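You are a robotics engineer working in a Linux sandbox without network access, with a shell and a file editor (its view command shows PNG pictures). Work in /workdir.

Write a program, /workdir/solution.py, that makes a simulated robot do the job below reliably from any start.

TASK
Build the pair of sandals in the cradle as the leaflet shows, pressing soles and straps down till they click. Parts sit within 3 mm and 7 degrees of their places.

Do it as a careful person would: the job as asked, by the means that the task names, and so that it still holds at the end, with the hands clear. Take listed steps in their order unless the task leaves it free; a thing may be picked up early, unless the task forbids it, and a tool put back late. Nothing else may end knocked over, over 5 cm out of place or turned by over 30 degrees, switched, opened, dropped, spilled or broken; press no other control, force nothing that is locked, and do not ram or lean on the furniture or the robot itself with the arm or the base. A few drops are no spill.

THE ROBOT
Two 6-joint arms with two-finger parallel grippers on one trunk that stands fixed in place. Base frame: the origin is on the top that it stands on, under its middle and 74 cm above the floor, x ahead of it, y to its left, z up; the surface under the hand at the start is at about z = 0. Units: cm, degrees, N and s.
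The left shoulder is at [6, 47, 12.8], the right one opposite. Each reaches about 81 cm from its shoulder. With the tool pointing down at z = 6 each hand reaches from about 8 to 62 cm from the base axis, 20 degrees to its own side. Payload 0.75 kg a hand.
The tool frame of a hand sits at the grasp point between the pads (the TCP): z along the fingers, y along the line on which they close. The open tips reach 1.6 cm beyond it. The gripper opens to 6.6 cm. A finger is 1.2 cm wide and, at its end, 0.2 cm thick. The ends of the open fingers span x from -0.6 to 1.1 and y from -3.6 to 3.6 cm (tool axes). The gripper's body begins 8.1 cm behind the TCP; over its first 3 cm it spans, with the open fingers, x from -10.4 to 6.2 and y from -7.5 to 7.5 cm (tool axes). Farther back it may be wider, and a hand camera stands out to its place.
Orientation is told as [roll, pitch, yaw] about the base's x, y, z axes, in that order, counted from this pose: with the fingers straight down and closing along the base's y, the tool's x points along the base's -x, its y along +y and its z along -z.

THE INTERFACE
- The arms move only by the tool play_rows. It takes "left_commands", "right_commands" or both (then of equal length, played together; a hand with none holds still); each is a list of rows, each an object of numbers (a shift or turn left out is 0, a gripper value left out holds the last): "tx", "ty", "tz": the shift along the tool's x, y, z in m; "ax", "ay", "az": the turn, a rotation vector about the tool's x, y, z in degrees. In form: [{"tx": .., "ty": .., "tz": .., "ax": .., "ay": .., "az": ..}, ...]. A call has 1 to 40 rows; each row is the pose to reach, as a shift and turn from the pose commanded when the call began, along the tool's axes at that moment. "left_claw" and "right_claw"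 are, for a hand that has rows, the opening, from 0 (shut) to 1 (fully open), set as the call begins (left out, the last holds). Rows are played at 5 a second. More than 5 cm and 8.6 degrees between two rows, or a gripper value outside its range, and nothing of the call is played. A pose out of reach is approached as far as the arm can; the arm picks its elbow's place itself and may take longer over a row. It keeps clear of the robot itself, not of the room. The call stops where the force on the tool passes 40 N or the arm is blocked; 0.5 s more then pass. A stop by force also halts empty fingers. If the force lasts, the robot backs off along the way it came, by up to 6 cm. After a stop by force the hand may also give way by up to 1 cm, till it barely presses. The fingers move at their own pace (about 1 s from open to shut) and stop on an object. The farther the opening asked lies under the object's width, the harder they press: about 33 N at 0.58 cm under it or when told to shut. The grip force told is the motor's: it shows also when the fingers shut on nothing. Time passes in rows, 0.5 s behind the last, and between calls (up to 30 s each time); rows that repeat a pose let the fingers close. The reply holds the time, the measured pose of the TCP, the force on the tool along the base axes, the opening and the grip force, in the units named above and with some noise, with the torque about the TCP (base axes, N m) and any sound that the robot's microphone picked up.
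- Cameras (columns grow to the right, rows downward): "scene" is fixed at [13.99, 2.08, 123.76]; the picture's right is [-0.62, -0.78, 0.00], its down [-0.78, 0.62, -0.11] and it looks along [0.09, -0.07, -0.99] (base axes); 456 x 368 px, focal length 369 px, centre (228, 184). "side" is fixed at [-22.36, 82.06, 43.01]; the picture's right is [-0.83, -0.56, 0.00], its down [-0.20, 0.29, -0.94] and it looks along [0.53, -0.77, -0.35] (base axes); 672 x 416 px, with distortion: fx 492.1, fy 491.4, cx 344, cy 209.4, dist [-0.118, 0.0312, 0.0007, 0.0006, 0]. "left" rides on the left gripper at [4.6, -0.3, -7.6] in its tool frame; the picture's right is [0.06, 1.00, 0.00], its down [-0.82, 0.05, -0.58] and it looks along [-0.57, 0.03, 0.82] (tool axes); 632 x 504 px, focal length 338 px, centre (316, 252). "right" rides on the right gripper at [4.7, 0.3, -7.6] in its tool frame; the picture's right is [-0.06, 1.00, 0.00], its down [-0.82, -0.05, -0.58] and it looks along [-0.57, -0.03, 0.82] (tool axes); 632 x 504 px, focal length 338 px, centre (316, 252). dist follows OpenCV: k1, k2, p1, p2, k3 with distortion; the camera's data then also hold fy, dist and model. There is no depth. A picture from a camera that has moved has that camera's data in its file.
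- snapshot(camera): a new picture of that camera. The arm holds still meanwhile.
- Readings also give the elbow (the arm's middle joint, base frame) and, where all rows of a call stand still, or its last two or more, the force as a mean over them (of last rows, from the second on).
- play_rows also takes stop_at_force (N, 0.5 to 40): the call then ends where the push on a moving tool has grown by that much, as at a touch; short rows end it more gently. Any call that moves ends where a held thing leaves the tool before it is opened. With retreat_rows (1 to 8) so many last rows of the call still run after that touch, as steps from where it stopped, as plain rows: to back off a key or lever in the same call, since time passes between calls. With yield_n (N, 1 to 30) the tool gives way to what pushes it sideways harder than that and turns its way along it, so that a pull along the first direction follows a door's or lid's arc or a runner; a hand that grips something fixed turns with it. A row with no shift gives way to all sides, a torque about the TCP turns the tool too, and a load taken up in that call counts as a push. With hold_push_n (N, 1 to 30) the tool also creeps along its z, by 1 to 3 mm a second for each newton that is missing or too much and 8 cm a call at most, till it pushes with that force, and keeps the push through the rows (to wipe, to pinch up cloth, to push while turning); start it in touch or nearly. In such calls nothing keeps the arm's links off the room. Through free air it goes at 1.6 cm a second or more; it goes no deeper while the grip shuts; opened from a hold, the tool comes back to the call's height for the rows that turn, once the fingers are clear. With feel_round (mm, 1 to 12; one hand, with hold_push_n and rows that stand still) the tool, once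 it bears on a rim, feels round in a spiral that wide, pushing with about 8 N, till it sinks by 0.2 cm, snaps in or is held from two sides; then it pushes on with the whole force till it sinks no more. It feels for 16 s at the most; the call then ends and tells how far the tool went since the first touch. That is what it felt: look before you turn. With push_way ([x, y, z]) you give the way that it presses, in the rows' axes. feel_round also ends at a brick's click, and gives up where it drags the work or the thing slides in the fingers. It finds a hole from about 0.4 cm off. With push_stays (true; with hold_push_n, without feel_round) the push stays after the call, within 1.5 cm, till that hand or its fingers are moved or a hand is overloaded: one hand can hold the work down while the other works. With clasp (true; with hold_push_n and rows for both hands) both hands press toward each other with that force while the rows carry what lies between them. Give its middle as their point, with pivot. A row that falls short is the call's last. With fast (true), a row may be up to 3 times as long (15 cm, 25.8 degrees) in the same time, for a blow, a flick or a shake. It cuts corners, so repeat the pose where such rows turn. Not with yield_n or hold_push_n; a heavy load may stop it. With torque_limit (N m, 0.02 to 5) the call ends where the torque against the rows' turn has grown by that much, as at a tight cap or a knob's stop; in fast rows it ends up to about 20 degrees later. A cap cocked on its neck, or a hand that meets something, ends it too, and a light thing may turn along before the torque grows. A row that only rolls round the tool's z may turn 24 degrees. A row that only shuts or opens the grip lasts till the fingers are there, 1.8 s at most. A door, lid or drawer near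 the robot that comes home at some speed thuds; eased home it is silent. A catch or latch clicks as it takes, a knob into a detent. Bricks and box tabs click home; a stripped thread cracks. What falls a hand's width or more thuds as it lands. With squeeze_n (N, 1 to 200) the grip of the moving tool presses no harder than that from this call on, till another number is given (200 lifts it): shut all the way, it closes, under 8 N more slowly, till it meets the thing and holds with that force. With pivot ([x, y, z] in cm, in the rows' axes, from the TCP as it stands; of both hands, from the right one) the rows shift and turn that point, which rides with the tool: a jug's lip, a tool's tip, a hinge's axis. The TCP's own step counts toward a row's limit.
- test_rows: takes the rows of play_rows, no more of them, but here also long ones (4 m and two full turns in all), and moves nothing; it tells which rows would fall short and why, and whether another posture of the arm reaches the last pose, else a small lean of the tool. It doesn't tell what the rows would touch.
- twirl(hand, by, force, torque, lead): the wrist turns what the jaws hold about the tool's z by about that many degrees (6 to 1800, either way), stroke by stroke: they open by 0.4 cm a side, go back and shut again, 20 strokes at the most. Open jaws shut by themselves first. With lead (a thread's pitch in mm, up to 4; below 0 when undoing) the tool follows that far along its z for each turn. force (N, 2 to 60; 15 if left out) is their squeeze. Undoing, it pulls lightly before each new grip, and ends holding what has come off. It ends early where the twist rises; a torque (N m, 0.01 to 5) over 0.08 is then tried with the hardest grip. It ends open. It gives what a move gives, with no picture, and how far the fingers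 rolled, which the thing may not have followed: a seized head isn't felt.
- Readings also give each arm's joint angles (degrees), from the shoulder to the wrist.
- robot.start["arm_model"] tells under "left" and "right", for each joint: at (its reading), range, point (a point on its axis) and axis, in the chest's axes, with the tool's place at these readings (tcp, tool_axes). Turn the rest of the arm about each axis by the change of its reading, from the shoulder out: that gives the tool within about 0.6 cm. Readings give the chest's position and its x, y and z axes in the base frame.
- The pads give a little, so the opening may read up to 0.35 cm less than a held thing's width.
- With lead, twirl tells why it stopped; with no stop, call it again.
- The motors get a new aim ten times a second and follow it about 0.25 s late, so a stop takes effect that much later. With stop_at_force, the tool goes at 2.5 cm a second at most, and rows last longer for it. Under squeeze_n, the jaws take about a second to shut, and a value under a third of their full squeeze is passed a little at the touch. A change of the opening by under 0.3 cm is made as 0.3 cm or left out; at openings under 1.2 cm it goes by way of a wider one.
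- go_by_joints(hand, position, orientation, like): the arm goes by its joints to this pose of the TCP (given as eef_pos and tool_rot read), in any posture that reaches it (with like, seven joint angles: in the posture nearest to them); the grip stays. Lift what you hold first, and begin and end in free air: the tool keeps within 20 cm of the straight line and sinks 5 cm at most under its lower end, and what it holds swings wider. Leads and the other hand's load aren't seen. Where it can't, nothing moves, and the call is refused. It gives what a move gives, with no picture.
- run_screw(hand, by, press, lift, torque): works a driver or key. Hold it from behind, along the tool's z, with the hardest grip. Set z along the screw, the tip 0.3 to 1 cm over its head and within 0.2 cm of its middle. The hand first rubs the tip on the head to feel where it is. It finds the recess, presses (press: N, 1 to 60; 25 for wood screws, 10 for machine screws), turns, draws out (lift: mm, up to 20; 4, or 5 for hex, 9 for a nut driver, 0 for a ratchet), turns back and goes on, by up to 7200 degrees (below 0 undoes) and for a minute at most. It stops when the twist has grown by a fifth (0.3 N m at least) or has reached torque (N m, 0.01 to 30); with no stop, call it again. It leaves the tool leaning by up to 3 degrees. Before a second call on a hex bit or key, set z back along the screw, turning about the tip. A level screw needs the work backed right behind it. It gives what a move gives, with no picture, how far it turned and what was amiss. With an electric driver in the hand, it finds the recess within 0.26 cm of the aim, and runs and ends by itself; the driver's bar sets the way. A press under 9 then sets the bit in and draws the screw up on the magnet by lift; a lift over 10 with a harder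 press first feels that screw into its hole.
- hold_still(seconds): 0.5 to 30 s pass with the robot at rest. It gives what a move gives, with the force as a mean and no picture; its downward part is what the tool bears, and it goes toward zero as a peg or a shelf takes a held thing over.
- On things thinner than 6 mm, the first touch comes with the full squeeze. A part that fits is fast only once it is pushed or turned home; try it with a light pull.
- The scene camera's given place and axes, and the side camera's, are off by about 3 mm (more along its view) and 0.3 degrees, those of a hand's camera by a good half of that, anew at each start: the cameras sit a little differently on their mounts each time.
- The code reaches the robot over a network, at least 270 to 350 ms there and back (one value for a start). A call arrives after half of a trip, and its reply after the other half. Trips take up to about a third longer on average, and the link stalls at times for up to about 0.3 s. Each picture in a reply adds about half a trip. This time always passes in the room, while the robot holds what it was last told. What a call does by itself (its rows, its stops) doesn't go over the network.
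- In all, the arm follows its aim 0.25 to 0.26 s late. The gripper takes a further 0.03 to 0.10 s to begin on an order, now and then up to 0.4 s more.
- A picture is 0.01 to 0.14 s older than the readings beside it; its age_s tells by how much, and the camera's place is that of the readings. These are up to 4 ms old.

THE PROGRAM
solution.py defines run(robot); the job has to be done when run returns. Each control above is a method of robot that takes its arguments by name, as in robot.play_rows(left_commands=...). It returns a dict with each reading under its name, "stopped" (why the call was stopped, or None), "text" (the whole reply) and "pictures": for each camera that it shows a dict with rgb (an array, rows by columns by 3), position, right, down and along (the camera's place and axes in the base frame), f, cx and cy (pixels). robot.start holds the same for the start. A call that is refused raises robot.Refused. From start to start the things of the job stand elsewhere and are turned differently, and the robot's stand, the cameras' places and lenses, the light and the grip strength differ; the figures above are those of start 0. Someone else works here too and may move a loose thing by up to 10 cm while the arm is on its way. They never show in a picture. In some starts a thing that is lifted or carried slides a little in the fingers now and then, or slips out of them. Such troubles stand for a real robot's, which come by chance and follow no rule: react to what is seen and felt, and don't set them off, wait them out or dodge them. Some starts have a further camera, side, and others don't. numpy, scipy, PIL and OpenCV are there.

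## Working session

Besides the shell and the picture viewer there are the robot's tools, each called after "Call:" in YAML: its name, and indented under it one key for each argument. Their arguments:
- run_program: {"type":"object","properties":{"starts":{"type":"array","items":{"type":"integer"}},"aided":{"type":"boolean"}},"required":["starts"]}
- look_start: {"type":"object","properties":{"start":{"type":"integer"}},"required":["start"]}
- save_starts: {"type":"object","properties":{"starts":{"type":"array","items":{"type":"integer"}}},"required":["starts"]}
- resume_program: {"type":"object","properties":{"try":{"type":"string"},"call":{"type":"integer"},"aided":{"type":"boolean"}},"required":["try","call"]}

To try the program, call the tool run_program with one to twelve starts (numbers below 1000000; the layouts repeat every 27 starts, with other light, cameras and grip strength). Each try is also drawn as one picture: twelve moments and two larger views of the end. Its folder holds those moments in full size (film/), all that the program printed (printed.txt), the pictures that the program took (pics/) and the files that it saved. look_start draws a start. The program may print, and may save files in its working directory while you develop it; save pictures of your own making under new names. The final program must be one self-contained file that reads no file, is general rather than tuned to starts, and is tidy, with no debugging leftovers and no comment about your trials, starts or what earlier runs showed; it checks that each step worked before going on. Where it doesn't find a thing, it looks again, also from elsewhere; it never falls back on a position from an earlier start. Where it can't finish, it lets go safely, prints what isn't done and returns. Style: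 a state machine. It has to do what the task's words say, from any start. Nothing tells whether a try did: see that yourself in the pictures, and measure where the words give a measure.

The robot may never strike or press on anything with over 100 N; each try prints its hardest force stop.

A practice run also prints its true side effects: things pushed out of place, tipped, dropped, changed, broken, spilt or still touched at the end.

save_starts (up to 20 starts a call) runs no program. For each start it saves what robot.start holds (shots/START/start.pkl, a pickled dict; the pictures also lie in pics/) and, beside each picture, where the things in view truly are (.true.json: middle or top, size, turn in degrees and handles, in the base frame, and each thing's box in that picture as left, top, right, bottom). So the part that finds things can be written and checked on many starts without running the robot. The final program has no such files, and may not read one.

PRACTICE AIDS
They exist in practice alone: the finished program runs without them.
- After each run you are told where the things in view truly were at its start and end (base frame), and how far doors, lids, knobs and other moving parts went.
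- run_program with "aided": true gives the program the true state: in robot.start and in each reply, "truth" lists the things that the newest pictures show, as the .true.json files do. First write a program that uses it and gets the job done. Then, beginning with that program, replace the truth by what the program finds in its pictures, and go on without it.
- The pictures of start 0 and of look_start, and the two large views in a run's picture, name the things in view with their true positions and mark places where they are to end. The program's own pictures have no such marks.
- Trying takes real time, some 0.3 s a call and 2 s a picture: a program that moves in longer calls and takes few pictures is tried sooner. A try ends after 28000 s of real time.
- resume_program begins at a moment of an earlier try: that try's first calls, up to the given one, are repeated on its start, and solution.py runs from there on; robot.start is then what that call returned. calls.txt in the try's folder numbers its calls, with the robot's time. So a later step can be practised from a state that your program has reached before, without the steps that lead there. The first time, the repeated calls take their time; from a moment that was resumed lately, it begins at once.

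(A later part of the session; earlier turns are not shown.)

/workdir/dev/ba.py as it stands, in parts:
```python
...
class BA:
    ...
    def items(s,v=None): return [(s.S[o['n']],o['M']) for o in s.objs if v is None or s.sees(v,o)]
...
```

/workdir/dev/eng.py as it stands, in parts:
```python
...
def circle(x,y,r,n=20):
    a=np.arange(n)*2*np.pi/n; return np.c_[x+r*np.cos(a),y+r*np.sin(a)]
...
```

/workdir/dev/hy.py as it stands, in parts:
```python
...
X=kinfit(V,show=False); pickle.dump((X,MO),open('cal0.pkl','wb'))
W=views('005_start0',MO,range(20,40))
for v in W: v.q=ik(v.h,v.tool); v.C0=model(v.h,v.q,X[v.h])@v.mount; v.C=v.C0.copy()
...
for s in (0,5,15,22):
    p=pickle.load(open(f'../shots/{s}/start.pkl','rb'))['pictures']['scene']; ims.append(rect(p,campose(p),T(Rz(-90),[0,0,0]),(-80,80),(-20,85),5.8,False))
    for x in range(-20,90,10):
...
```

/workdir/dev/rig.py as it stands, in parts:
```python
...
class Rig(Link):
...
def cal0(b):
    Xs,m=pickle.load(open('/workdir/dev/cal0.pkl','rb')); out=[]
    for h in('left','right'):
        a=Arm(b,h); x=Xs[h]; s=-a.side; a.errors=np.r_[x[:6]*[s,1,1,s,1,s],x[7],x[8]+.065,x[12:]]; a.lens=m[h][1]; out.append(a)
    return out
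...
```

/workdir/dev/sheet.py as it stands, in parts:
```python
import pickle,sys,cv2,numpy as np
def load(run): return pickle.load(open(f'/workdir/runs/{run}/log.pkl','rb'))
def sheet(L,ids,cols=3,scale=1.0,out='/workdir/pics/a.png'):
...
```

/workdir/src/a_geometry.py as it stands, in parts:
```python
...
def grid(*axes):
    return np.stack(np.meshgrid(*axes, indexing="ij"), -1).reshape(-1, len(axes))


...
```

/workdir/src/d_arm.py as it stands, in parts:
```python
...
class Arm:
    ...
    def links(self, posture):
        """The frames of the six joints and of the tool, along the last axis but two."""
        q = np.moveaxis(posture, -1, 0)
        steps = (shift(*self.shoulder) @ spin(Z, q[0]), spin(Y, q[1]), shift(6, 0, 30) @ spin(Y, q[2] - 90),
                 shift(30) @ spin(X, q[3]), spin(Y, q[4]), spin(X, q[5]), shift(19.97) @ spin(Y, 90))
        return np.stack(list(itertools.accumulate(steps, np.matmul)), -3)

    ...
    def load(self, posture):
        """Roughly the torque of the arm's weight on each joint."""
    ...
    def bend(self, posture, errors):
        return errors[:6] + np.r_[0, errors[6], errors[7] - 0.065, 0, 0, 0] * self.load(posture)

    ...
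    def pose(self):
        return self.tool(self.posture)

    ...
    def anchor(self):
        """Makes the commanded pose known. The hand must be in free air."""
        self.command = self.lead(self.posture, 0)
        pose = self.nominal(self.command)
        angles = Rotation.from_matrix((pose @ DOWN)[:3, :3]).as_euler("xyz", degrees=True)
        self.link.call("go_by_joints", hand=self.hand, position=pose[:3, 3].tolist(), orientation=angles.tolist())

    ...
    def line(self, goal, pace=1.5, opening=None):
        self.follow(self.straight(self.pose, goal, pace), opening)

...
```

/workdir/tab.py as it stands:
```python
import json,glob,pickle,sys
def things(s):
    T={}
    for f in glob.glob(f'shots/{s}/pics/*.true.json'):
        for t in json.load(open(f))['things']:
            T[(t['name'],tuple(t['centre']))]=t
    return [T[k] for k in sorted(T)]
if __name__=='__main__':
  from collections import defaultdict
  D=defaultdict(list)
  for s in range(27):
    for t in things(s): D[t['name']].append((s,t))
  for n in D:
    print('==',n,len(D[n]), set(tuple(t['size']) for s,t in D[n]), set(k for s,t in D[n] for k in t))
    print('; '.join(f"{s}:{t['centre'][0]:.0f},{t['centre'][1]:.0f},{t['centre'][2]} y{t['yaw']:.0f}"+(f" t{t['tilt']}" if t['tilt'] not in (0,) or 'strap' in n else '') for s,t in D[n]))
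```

View /workdir/pics/a.png

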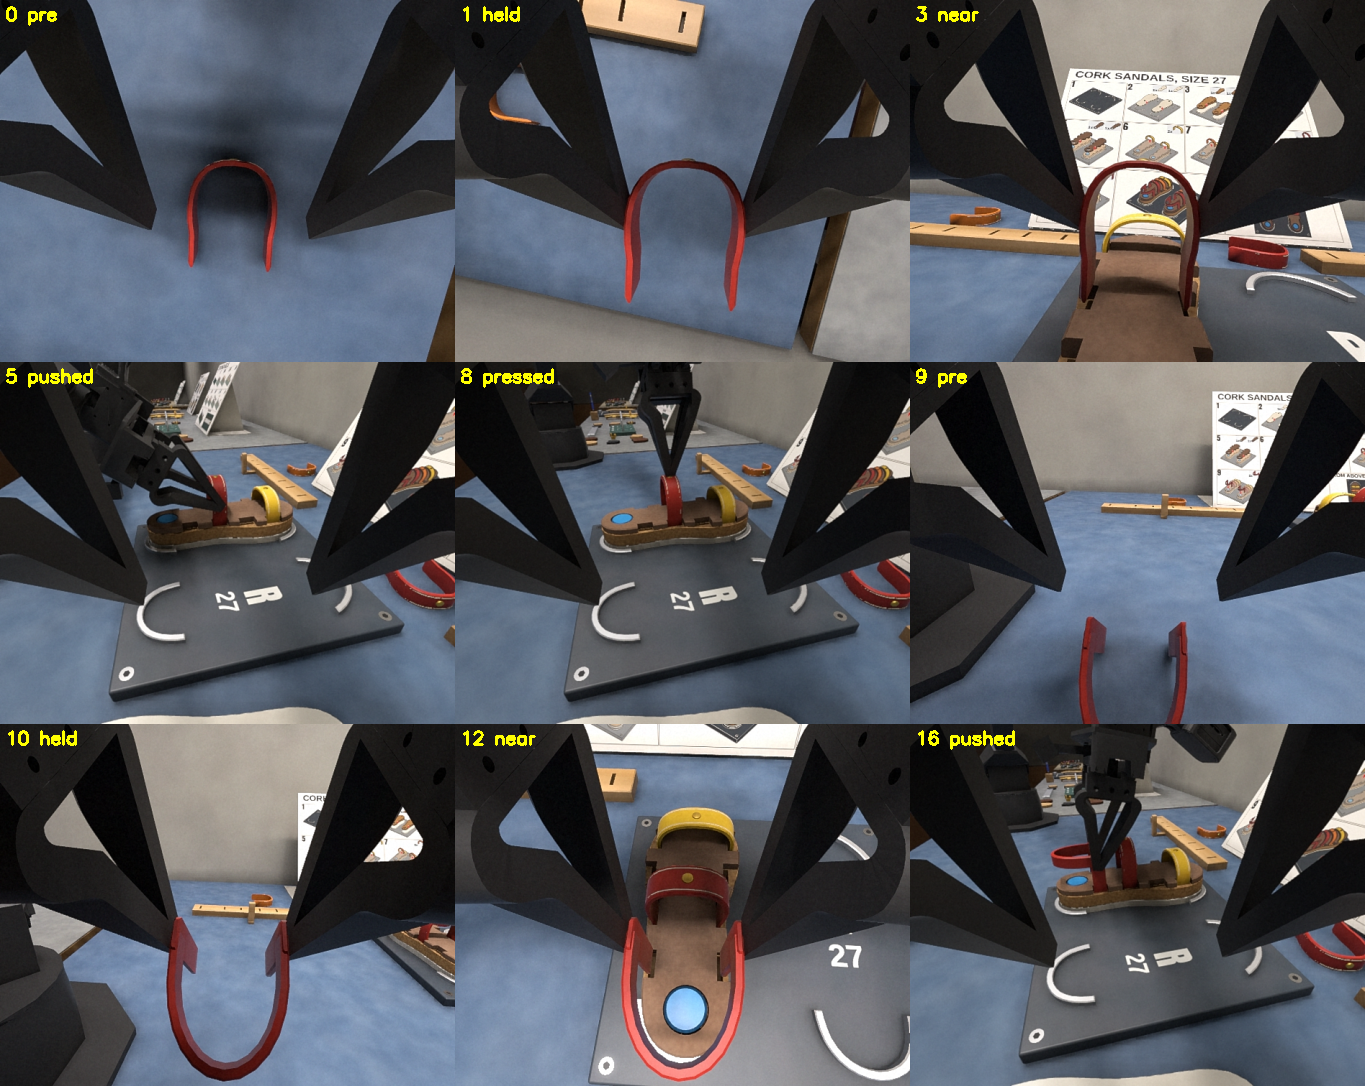

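```bash
cd /workdir
cat > /tmp/t.py <<'E'
import sys; sys.path.insert(0,'/workdir/dev')
from rig import *
class R: start={}
b=Rig(R); arms=dict(zip(('left','right'),cal0(b)))
BOX=[(-2.6,2.4,-7.5,7.5,-9.6,-5.6),(-10.6,-2,-2.8,2.8,-14,-8.1),(2,6.3,-2,2,-10.5,-7),(-3.3,3.3,-3.2,3.2,-22.5,-9.6)]
ims=[]
for run,i in [('005_start0',k) for k in (14,15,16,17,18,19)]+[('008_start0',4),('012_start0',3),('015_start0',5)]:
    e=pickle.load(open(f'runs/{run}/log.pkl','rb'))[i]; b.readings=e['read']; a=arms[e['cam']]; o=arms['left' if e['cam']=='right' else 'right']
    C=inv(a.pose@a.lens); im=np.ascontiguousarray((255*(e['pic']['rgb'][...,::-1]/255.)**.55).astype('u1'))
    def px(P): P=put(C,P); return (P[:,:2]/np.maximum(P[:,2:],.5)*338.2+[315.5,251.5]).round().astype(int)
    for bx,c in zip(BOX,[(0,255,0),(0,0,255),(255,255,0),(0,255,255)]):
        G=grid(bx[:2],bx[2:4],bx[4:]); u=px(put(o.pose,G))
        for p in range(8):
            for k in (1,2,4):
                if p^k>p: cv2.line(im,tuple(u[p]),tuple(u[p^k]),c,1)
    F=o.links(o.posture+o.bend(o.posture,o.errors)); u=px(np.r_[np.linspace(F[2,:3,3],F[3,:3,3],11)])
    for p in u: cv2.circle(im,tuple(p),3,(255,0,255),-1)
    ims.append(cv2.resize(im[::-1,::-1],None,fx=.8,fy=.8,interpolation=cv2.INTER_AREA))
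cv2.imwrite('pics/a.png',np.vstack([np.hstack(ims[k:k+3]) for k in range(0,9,3)]))
E
python3 /tmp/t.py
```

```text
(no output)
```

View /workdir/pics/a.png

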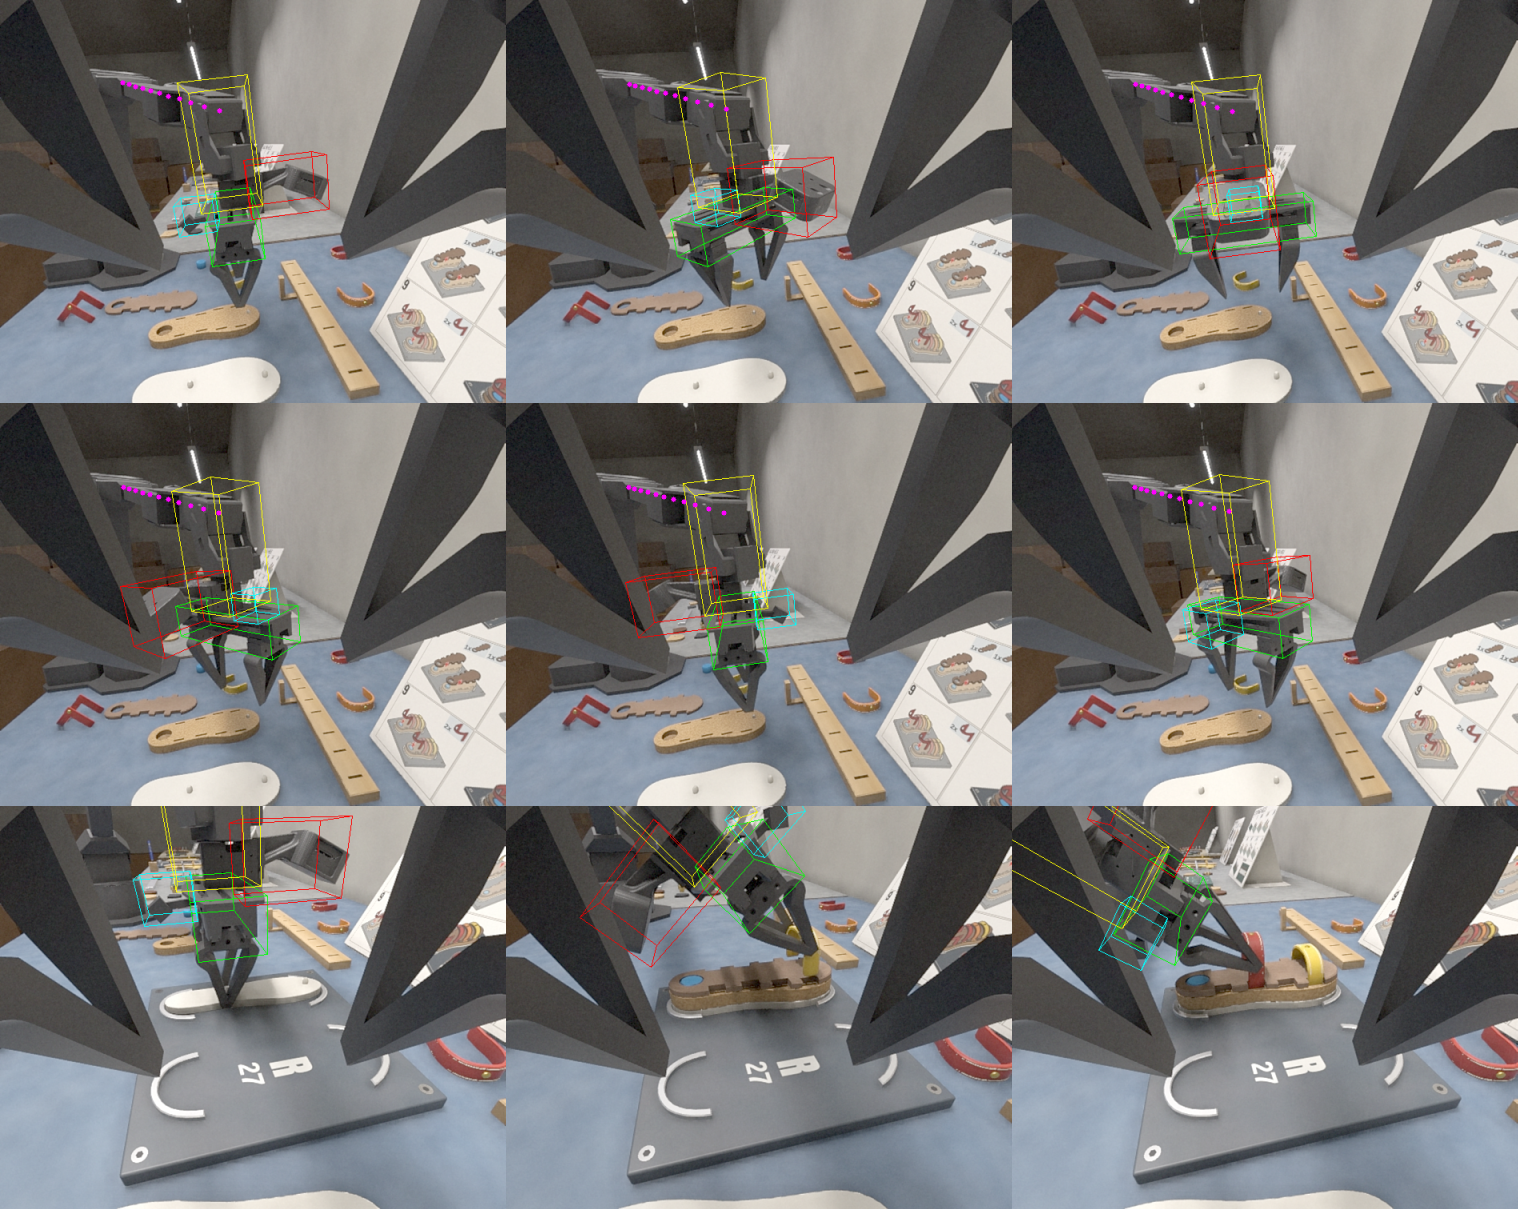

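```bash
cd /workdir; python3 tab.py | grep -A1 -E "^== (leaf|crad|rack|heel cush|heel strap)" | cut -c1-1900; python3 tab.py | grep "^==" | cut -c1-60
```

```text
== heel cushion 52 {(2.3, 2.3, 1.6)} {'centre', 'name', 'yaw', 'size', 'tilt', 'box', 'foot_top_z'}
0:22,42,0.8 y-6; 0:24,-63,0.8 y-152; 1:50,35,0.8 y-11; 2:28,41,0.8 y85; 2:39,-60,0.8 y-167; 3:20,49,0.8 y-8; 3:42,-58,0.8 y58; 4:42,27,0.8 y-40; 4:52,-41,0.8 y145; 5:57,21,0.8 y-31; 5:60,-39,0.8 y-60; 6:29,42,0.8 y90; 6:34,-57,0.8 y-147; 7:53,-38,0.8 y160; 7:54,34,0.8 y-36; 8:12,3,0.8 y-65; 8:47,-43,0.8 y20; 9:21,-52,0.8 y177; 9:52,24,0.8 y150; 10:56,-44,0.8 y-105; 11:20,23,0.8 y52; 11:47,-54,0.8 y-131; 12:42,-34,0.8 y29; 12:59,18,0.8 y-163; 13:56,36,0.8 y-63; 13:58,-46,0.8 y67; 14:26,-57,0.8 y-48; 14:57,36,0.8 y-41; 15:60,-40,0.8 y-123; 15:62,19,0.8 y-146; 16:19,48,0.8 y71; 16:35,-50,0.8 y-130; 17:31,42,0.8 y-170; 17:43,-54,0.8 y-121; 18:8,-17,0.8 y-42; 18:41,48,0.8 y22; 19:21,47,0.8 y-169; 19:40,-50,0.8 y-5; 20:12,-34,0.8 y173; 20:59,26,0.8 y-17; 21:33,51,0.8 y-88; 21:53,-45,0.8 y10; 22:40,23,0.8 y0; 22:43,-52,0.8 y176; 23:40,-30,0.8 y143; 23:63,29,0.8 y38; 24:19,53,0.8 y-87; 24:42,-18,0.8 y16; 25:24,45,0.8 y-86; 25:58,-48,0.8 y21; 26:14,34,0.8 y160; 26:28,-56,0.8 y-1
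== heel strap 53 {(5.2, 4.4, 5.2)} {'centre', 'name', 'yaw', 'size', 'tilt', 'box', 'foot_top_z'}
0:2,28,0.9 y0 t45; 0:41,-57,0.9 y57 t45; 1:45,-59,0.9 y161 t45; 1:54,28,0.9 y-123 t45; 2:25,-45,1.4 y175 t42; 2:36,42,0.9 y129 t45; 3:43,33,1.6 y-173 t30; 3:57,-30,0.9 y-84 t45; 4:10,22,0.9 y112 t45; 4:67,-39,0.9 y-132 t45; 5:46,-32,1.6 y159 t30; 5:60,48,0.9 y-112 t45; 6:41,42,0.9 y178 t45; 6:60,-42,0.9 y-83 t45; 7:33,-53,0.9 y119 t45; 7:59,39,0.9 y84 t45; 8:21,-53,0.9 y-50 t45; 8:34,44,0.9 y-125 t45; 9:13,-32,0.9 y-119 t45; 9:39,36,0.9 y-96 t45; 10:39,35,0.9 y75 t45; 10:57,-27,0.9 y-51 t45; 11:30,50,0.9 y17 t45; 12:38,-58,0.9 y-37 t45; 12:47,3,1.0 y-6 t49; 13:31,-45,1.2 y-97 t38; 13:32,48,0.9 y-12 t45; 14:32,-42,1.2 y-110 t52; 14:38,45,0.9 y-130 t45; 15:26,-54,0.9 y61 t45; 15:33,45,0.9 y96 t45; 16:28,-43,1.1 y-7 t49; 16:45,11,1.6 y140 t30; 17:28,48,0.9 y10 t45; 17:64,-25,0.9 y-28 t45; 18:30,35,1.0 y-102 t49; 18:38,-48,0.9 y-173 t45; 19:24,-56,0.9 y152 t45; 19:43,42,0.9 y93 t45; 20:22,39,0.9 y11 t45; 20:48,-13,0.9 y-145 t45; 21:33,-57,0.9 y-28 t45; 21:43,14,0.9 y86 t45; 22:32,47,0.9 y-81 t45; 22:33,-46,0.9 y-141 t45; 23:38,-43,0.9 y-15 t45; 23:57,42,0.9 y-160 t45; 24:33,-55,0.9 y39 t45; 24:58,44,0.9 y176 t45; 25:54,-29,0.9 y-80 t45; 25:59,23,0.9 y-176 t45; 26:38,47,0.9 y-135 t45; 26:43,-57,0.9 y75 t45
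== ankle strap 54 {(1.6, 4.7, 5.8)} {'tilt', 'centre', 'box'
== heel cushion 52 {(2.3, 2.3, 1.6)} {'tilt', 'centre', 'box
== heel strap 53 {(5.2, 4.4, 5.2)} {'tilt', 'centre', 'box',
== left cork midsole 27 {(17.2, 6.8, 1.8)} {'tilt', 'centre'
== left footbed 27 {(17.1, 6.7, 0.7)} {'tilt', 'centre', 'bo
== left outsole 27 {(17.2, 6.8, 1.6)} {'tilt', 'centre', 'bo
== middle strap 54 {(1.6, 5.4, 4.8)} {'tilt', 'centre', 'box
== right cork midsole 27 {(17.2, 6.8, 1.8)} {'tilt', 'centre
== right footbed 27 {(17.1, 6.7, 0.7)} {'tilt', 'centre', 's
== right outsole 27 {(17.2, 6.8, 1.6)} {'tilt', 'centre', 'b
== toe strap 54 {(1.6, 5.5, 4.0)} {'tilt', 'centre', 'box', 
== sandal leaflet 3 {(42.0, 19.3, 26.5)} {'tilt', 'centre', 
```

```bash
cd /workdir; python3 - <<'E'
from tab import *
import cv2,numpy as np
ims=[]
for s in range(27):
    for t in things(s):
        if 'leaf' in t['name']: print(s,t)
for s in (5,16,12,22,4,17):
    d=pickle.load(open(f'shots/{s}/start.pkl','rb')); p=d['pictures']['scene']
    if s==5: print({k:v for k,v in p.items() if k!='rgb'})
    R=np.c_[p['right'],p['down'],p['along']]; xs=np.arange(90,-20,-.25); ys=np.arange(70,-75,-.25); Y,X=np.meshgrid(ys,xs)
    Q=(np.stack([X,Y,0*X],-1)-p['position'])@R; u=Q[...,:2]/Q[...,2:]*p['f']+[p['cx']-.5,p['cy']-.5]
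    im=cv2.remap(np.ascontiguousarray(p['rgb'][...,::-1]),u[...,0].astype('f4'),u[...,1].astype('f4'),cv2.INTER_CUBIC); cv2.putText(im,f"{s} {np.round(p['position'])}",(5,20),0,.6,(0,255,255),2); ims.append(im)
cv2.imwrite('pics/a.png',np.vstack([np.hstack(ims[:3]),np.hstack(ims[3:])]))
for s in range(27):
    p=pickle.load(open(f'shots/{s}/start.pkl','rb'))['pictures']['scene']; print(s,p['position'].round(),[k for k in p if k in('dist','fy')],p['rgb'].shape[:2],end='; ')
E
```

```text
1 {'name': 'sandal leaflet', 'centre': [62.4, -0.2, 13.3], 'size': [42.0, 19.3, 26.5], 'yaw': -90.0, 'tilt': 0, 'foot_top_z': [0.0, 26.5], 'box': [9, 273, 494, 504]}
10 {'name': 'sandal leaflet', 'centre': [61.7, -0.4, 13.3], 'size': [42.0, 19.3, 26.5], 'yaw': -90.0, 'tilt': 0, 'foot_top_z': [0.0, 26.5], 'box': [0, 267, 434, 504]}
11 {'name': 'sandal leaflet', 'centre': [61.9, 2.7, 13.3], 'size': [42.0, 19.3, 26.5], 'yaw': -90.0, 'tilt': 0, 'foot_top_z': [0.0, 26.5], 'box': [0, 278, 396, 504]}
{'position': array([ 43.97,  -4.39, 126.9 ]), 'right': array([-0.0658,  0.9978,  0.    ]), 'down': array([ 0.9924,  0.0654, -0.1044]), 'along': array([-0.1041, -0.0069, -0.9945]), 'f': 391.6, 'cx': 228.0, 'cy': 184.0, 'age_s': 0.075}
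0 [ 14.   2. 124.] [] (368, 456); 1 [ -0.   3. 120.] [] (368, 456); 2 [ 41.  25. 153.] [] (368, 456); 3 [ 32.   7. 122.] [] (368, 456); 4 [-19.  -3. 150.] [] (368, 456); 5 [ 44.  -4. 127.] [] (368, 456); 6 [-14. -21. 152.] [] (368, 456); 7 [  6.   6. 117.] [] (368, 456); 8 [ -0.  20. 117.] [] (368, 456); 9 [  4.  -1. 120.] [] (368, 456); 10 [ 32. -26. 117.] [] (368, 456); 11 [  3.  10. 121.] [] (368, 456); 12 [ 50.  -2. 113.] [] (368, 456); 13 [-16.  25. 144.] [] (368, 456); 14 [-14.  18. 152.] [] (368, 456); 15 [ 59.   5. 117.] [] (368, 456); 16 [ 61. -34. 112.] [] (368, 456); 17 [ 47.   5. 155.] [] (368, 456); 18 [ 53.  17. 122.] [] (368, 456); 19 [  5.  22. 117.] [] (368, 456); 20 [ 15. -10. 122.] [] (368, 456); 21 [ 29. -42. 153.] [] (368, 456); 22 [-11. -23. 157.] [] (368, 456); 23 [ 26. -15. 115.] [] (368, 456); 24 [ 61. -33. 153.] [] (368, 456); 25 [ 42.  -5. 155.] [] (368, 456); 26 [  4.  -3. 119.] [] (368, 456); 
```

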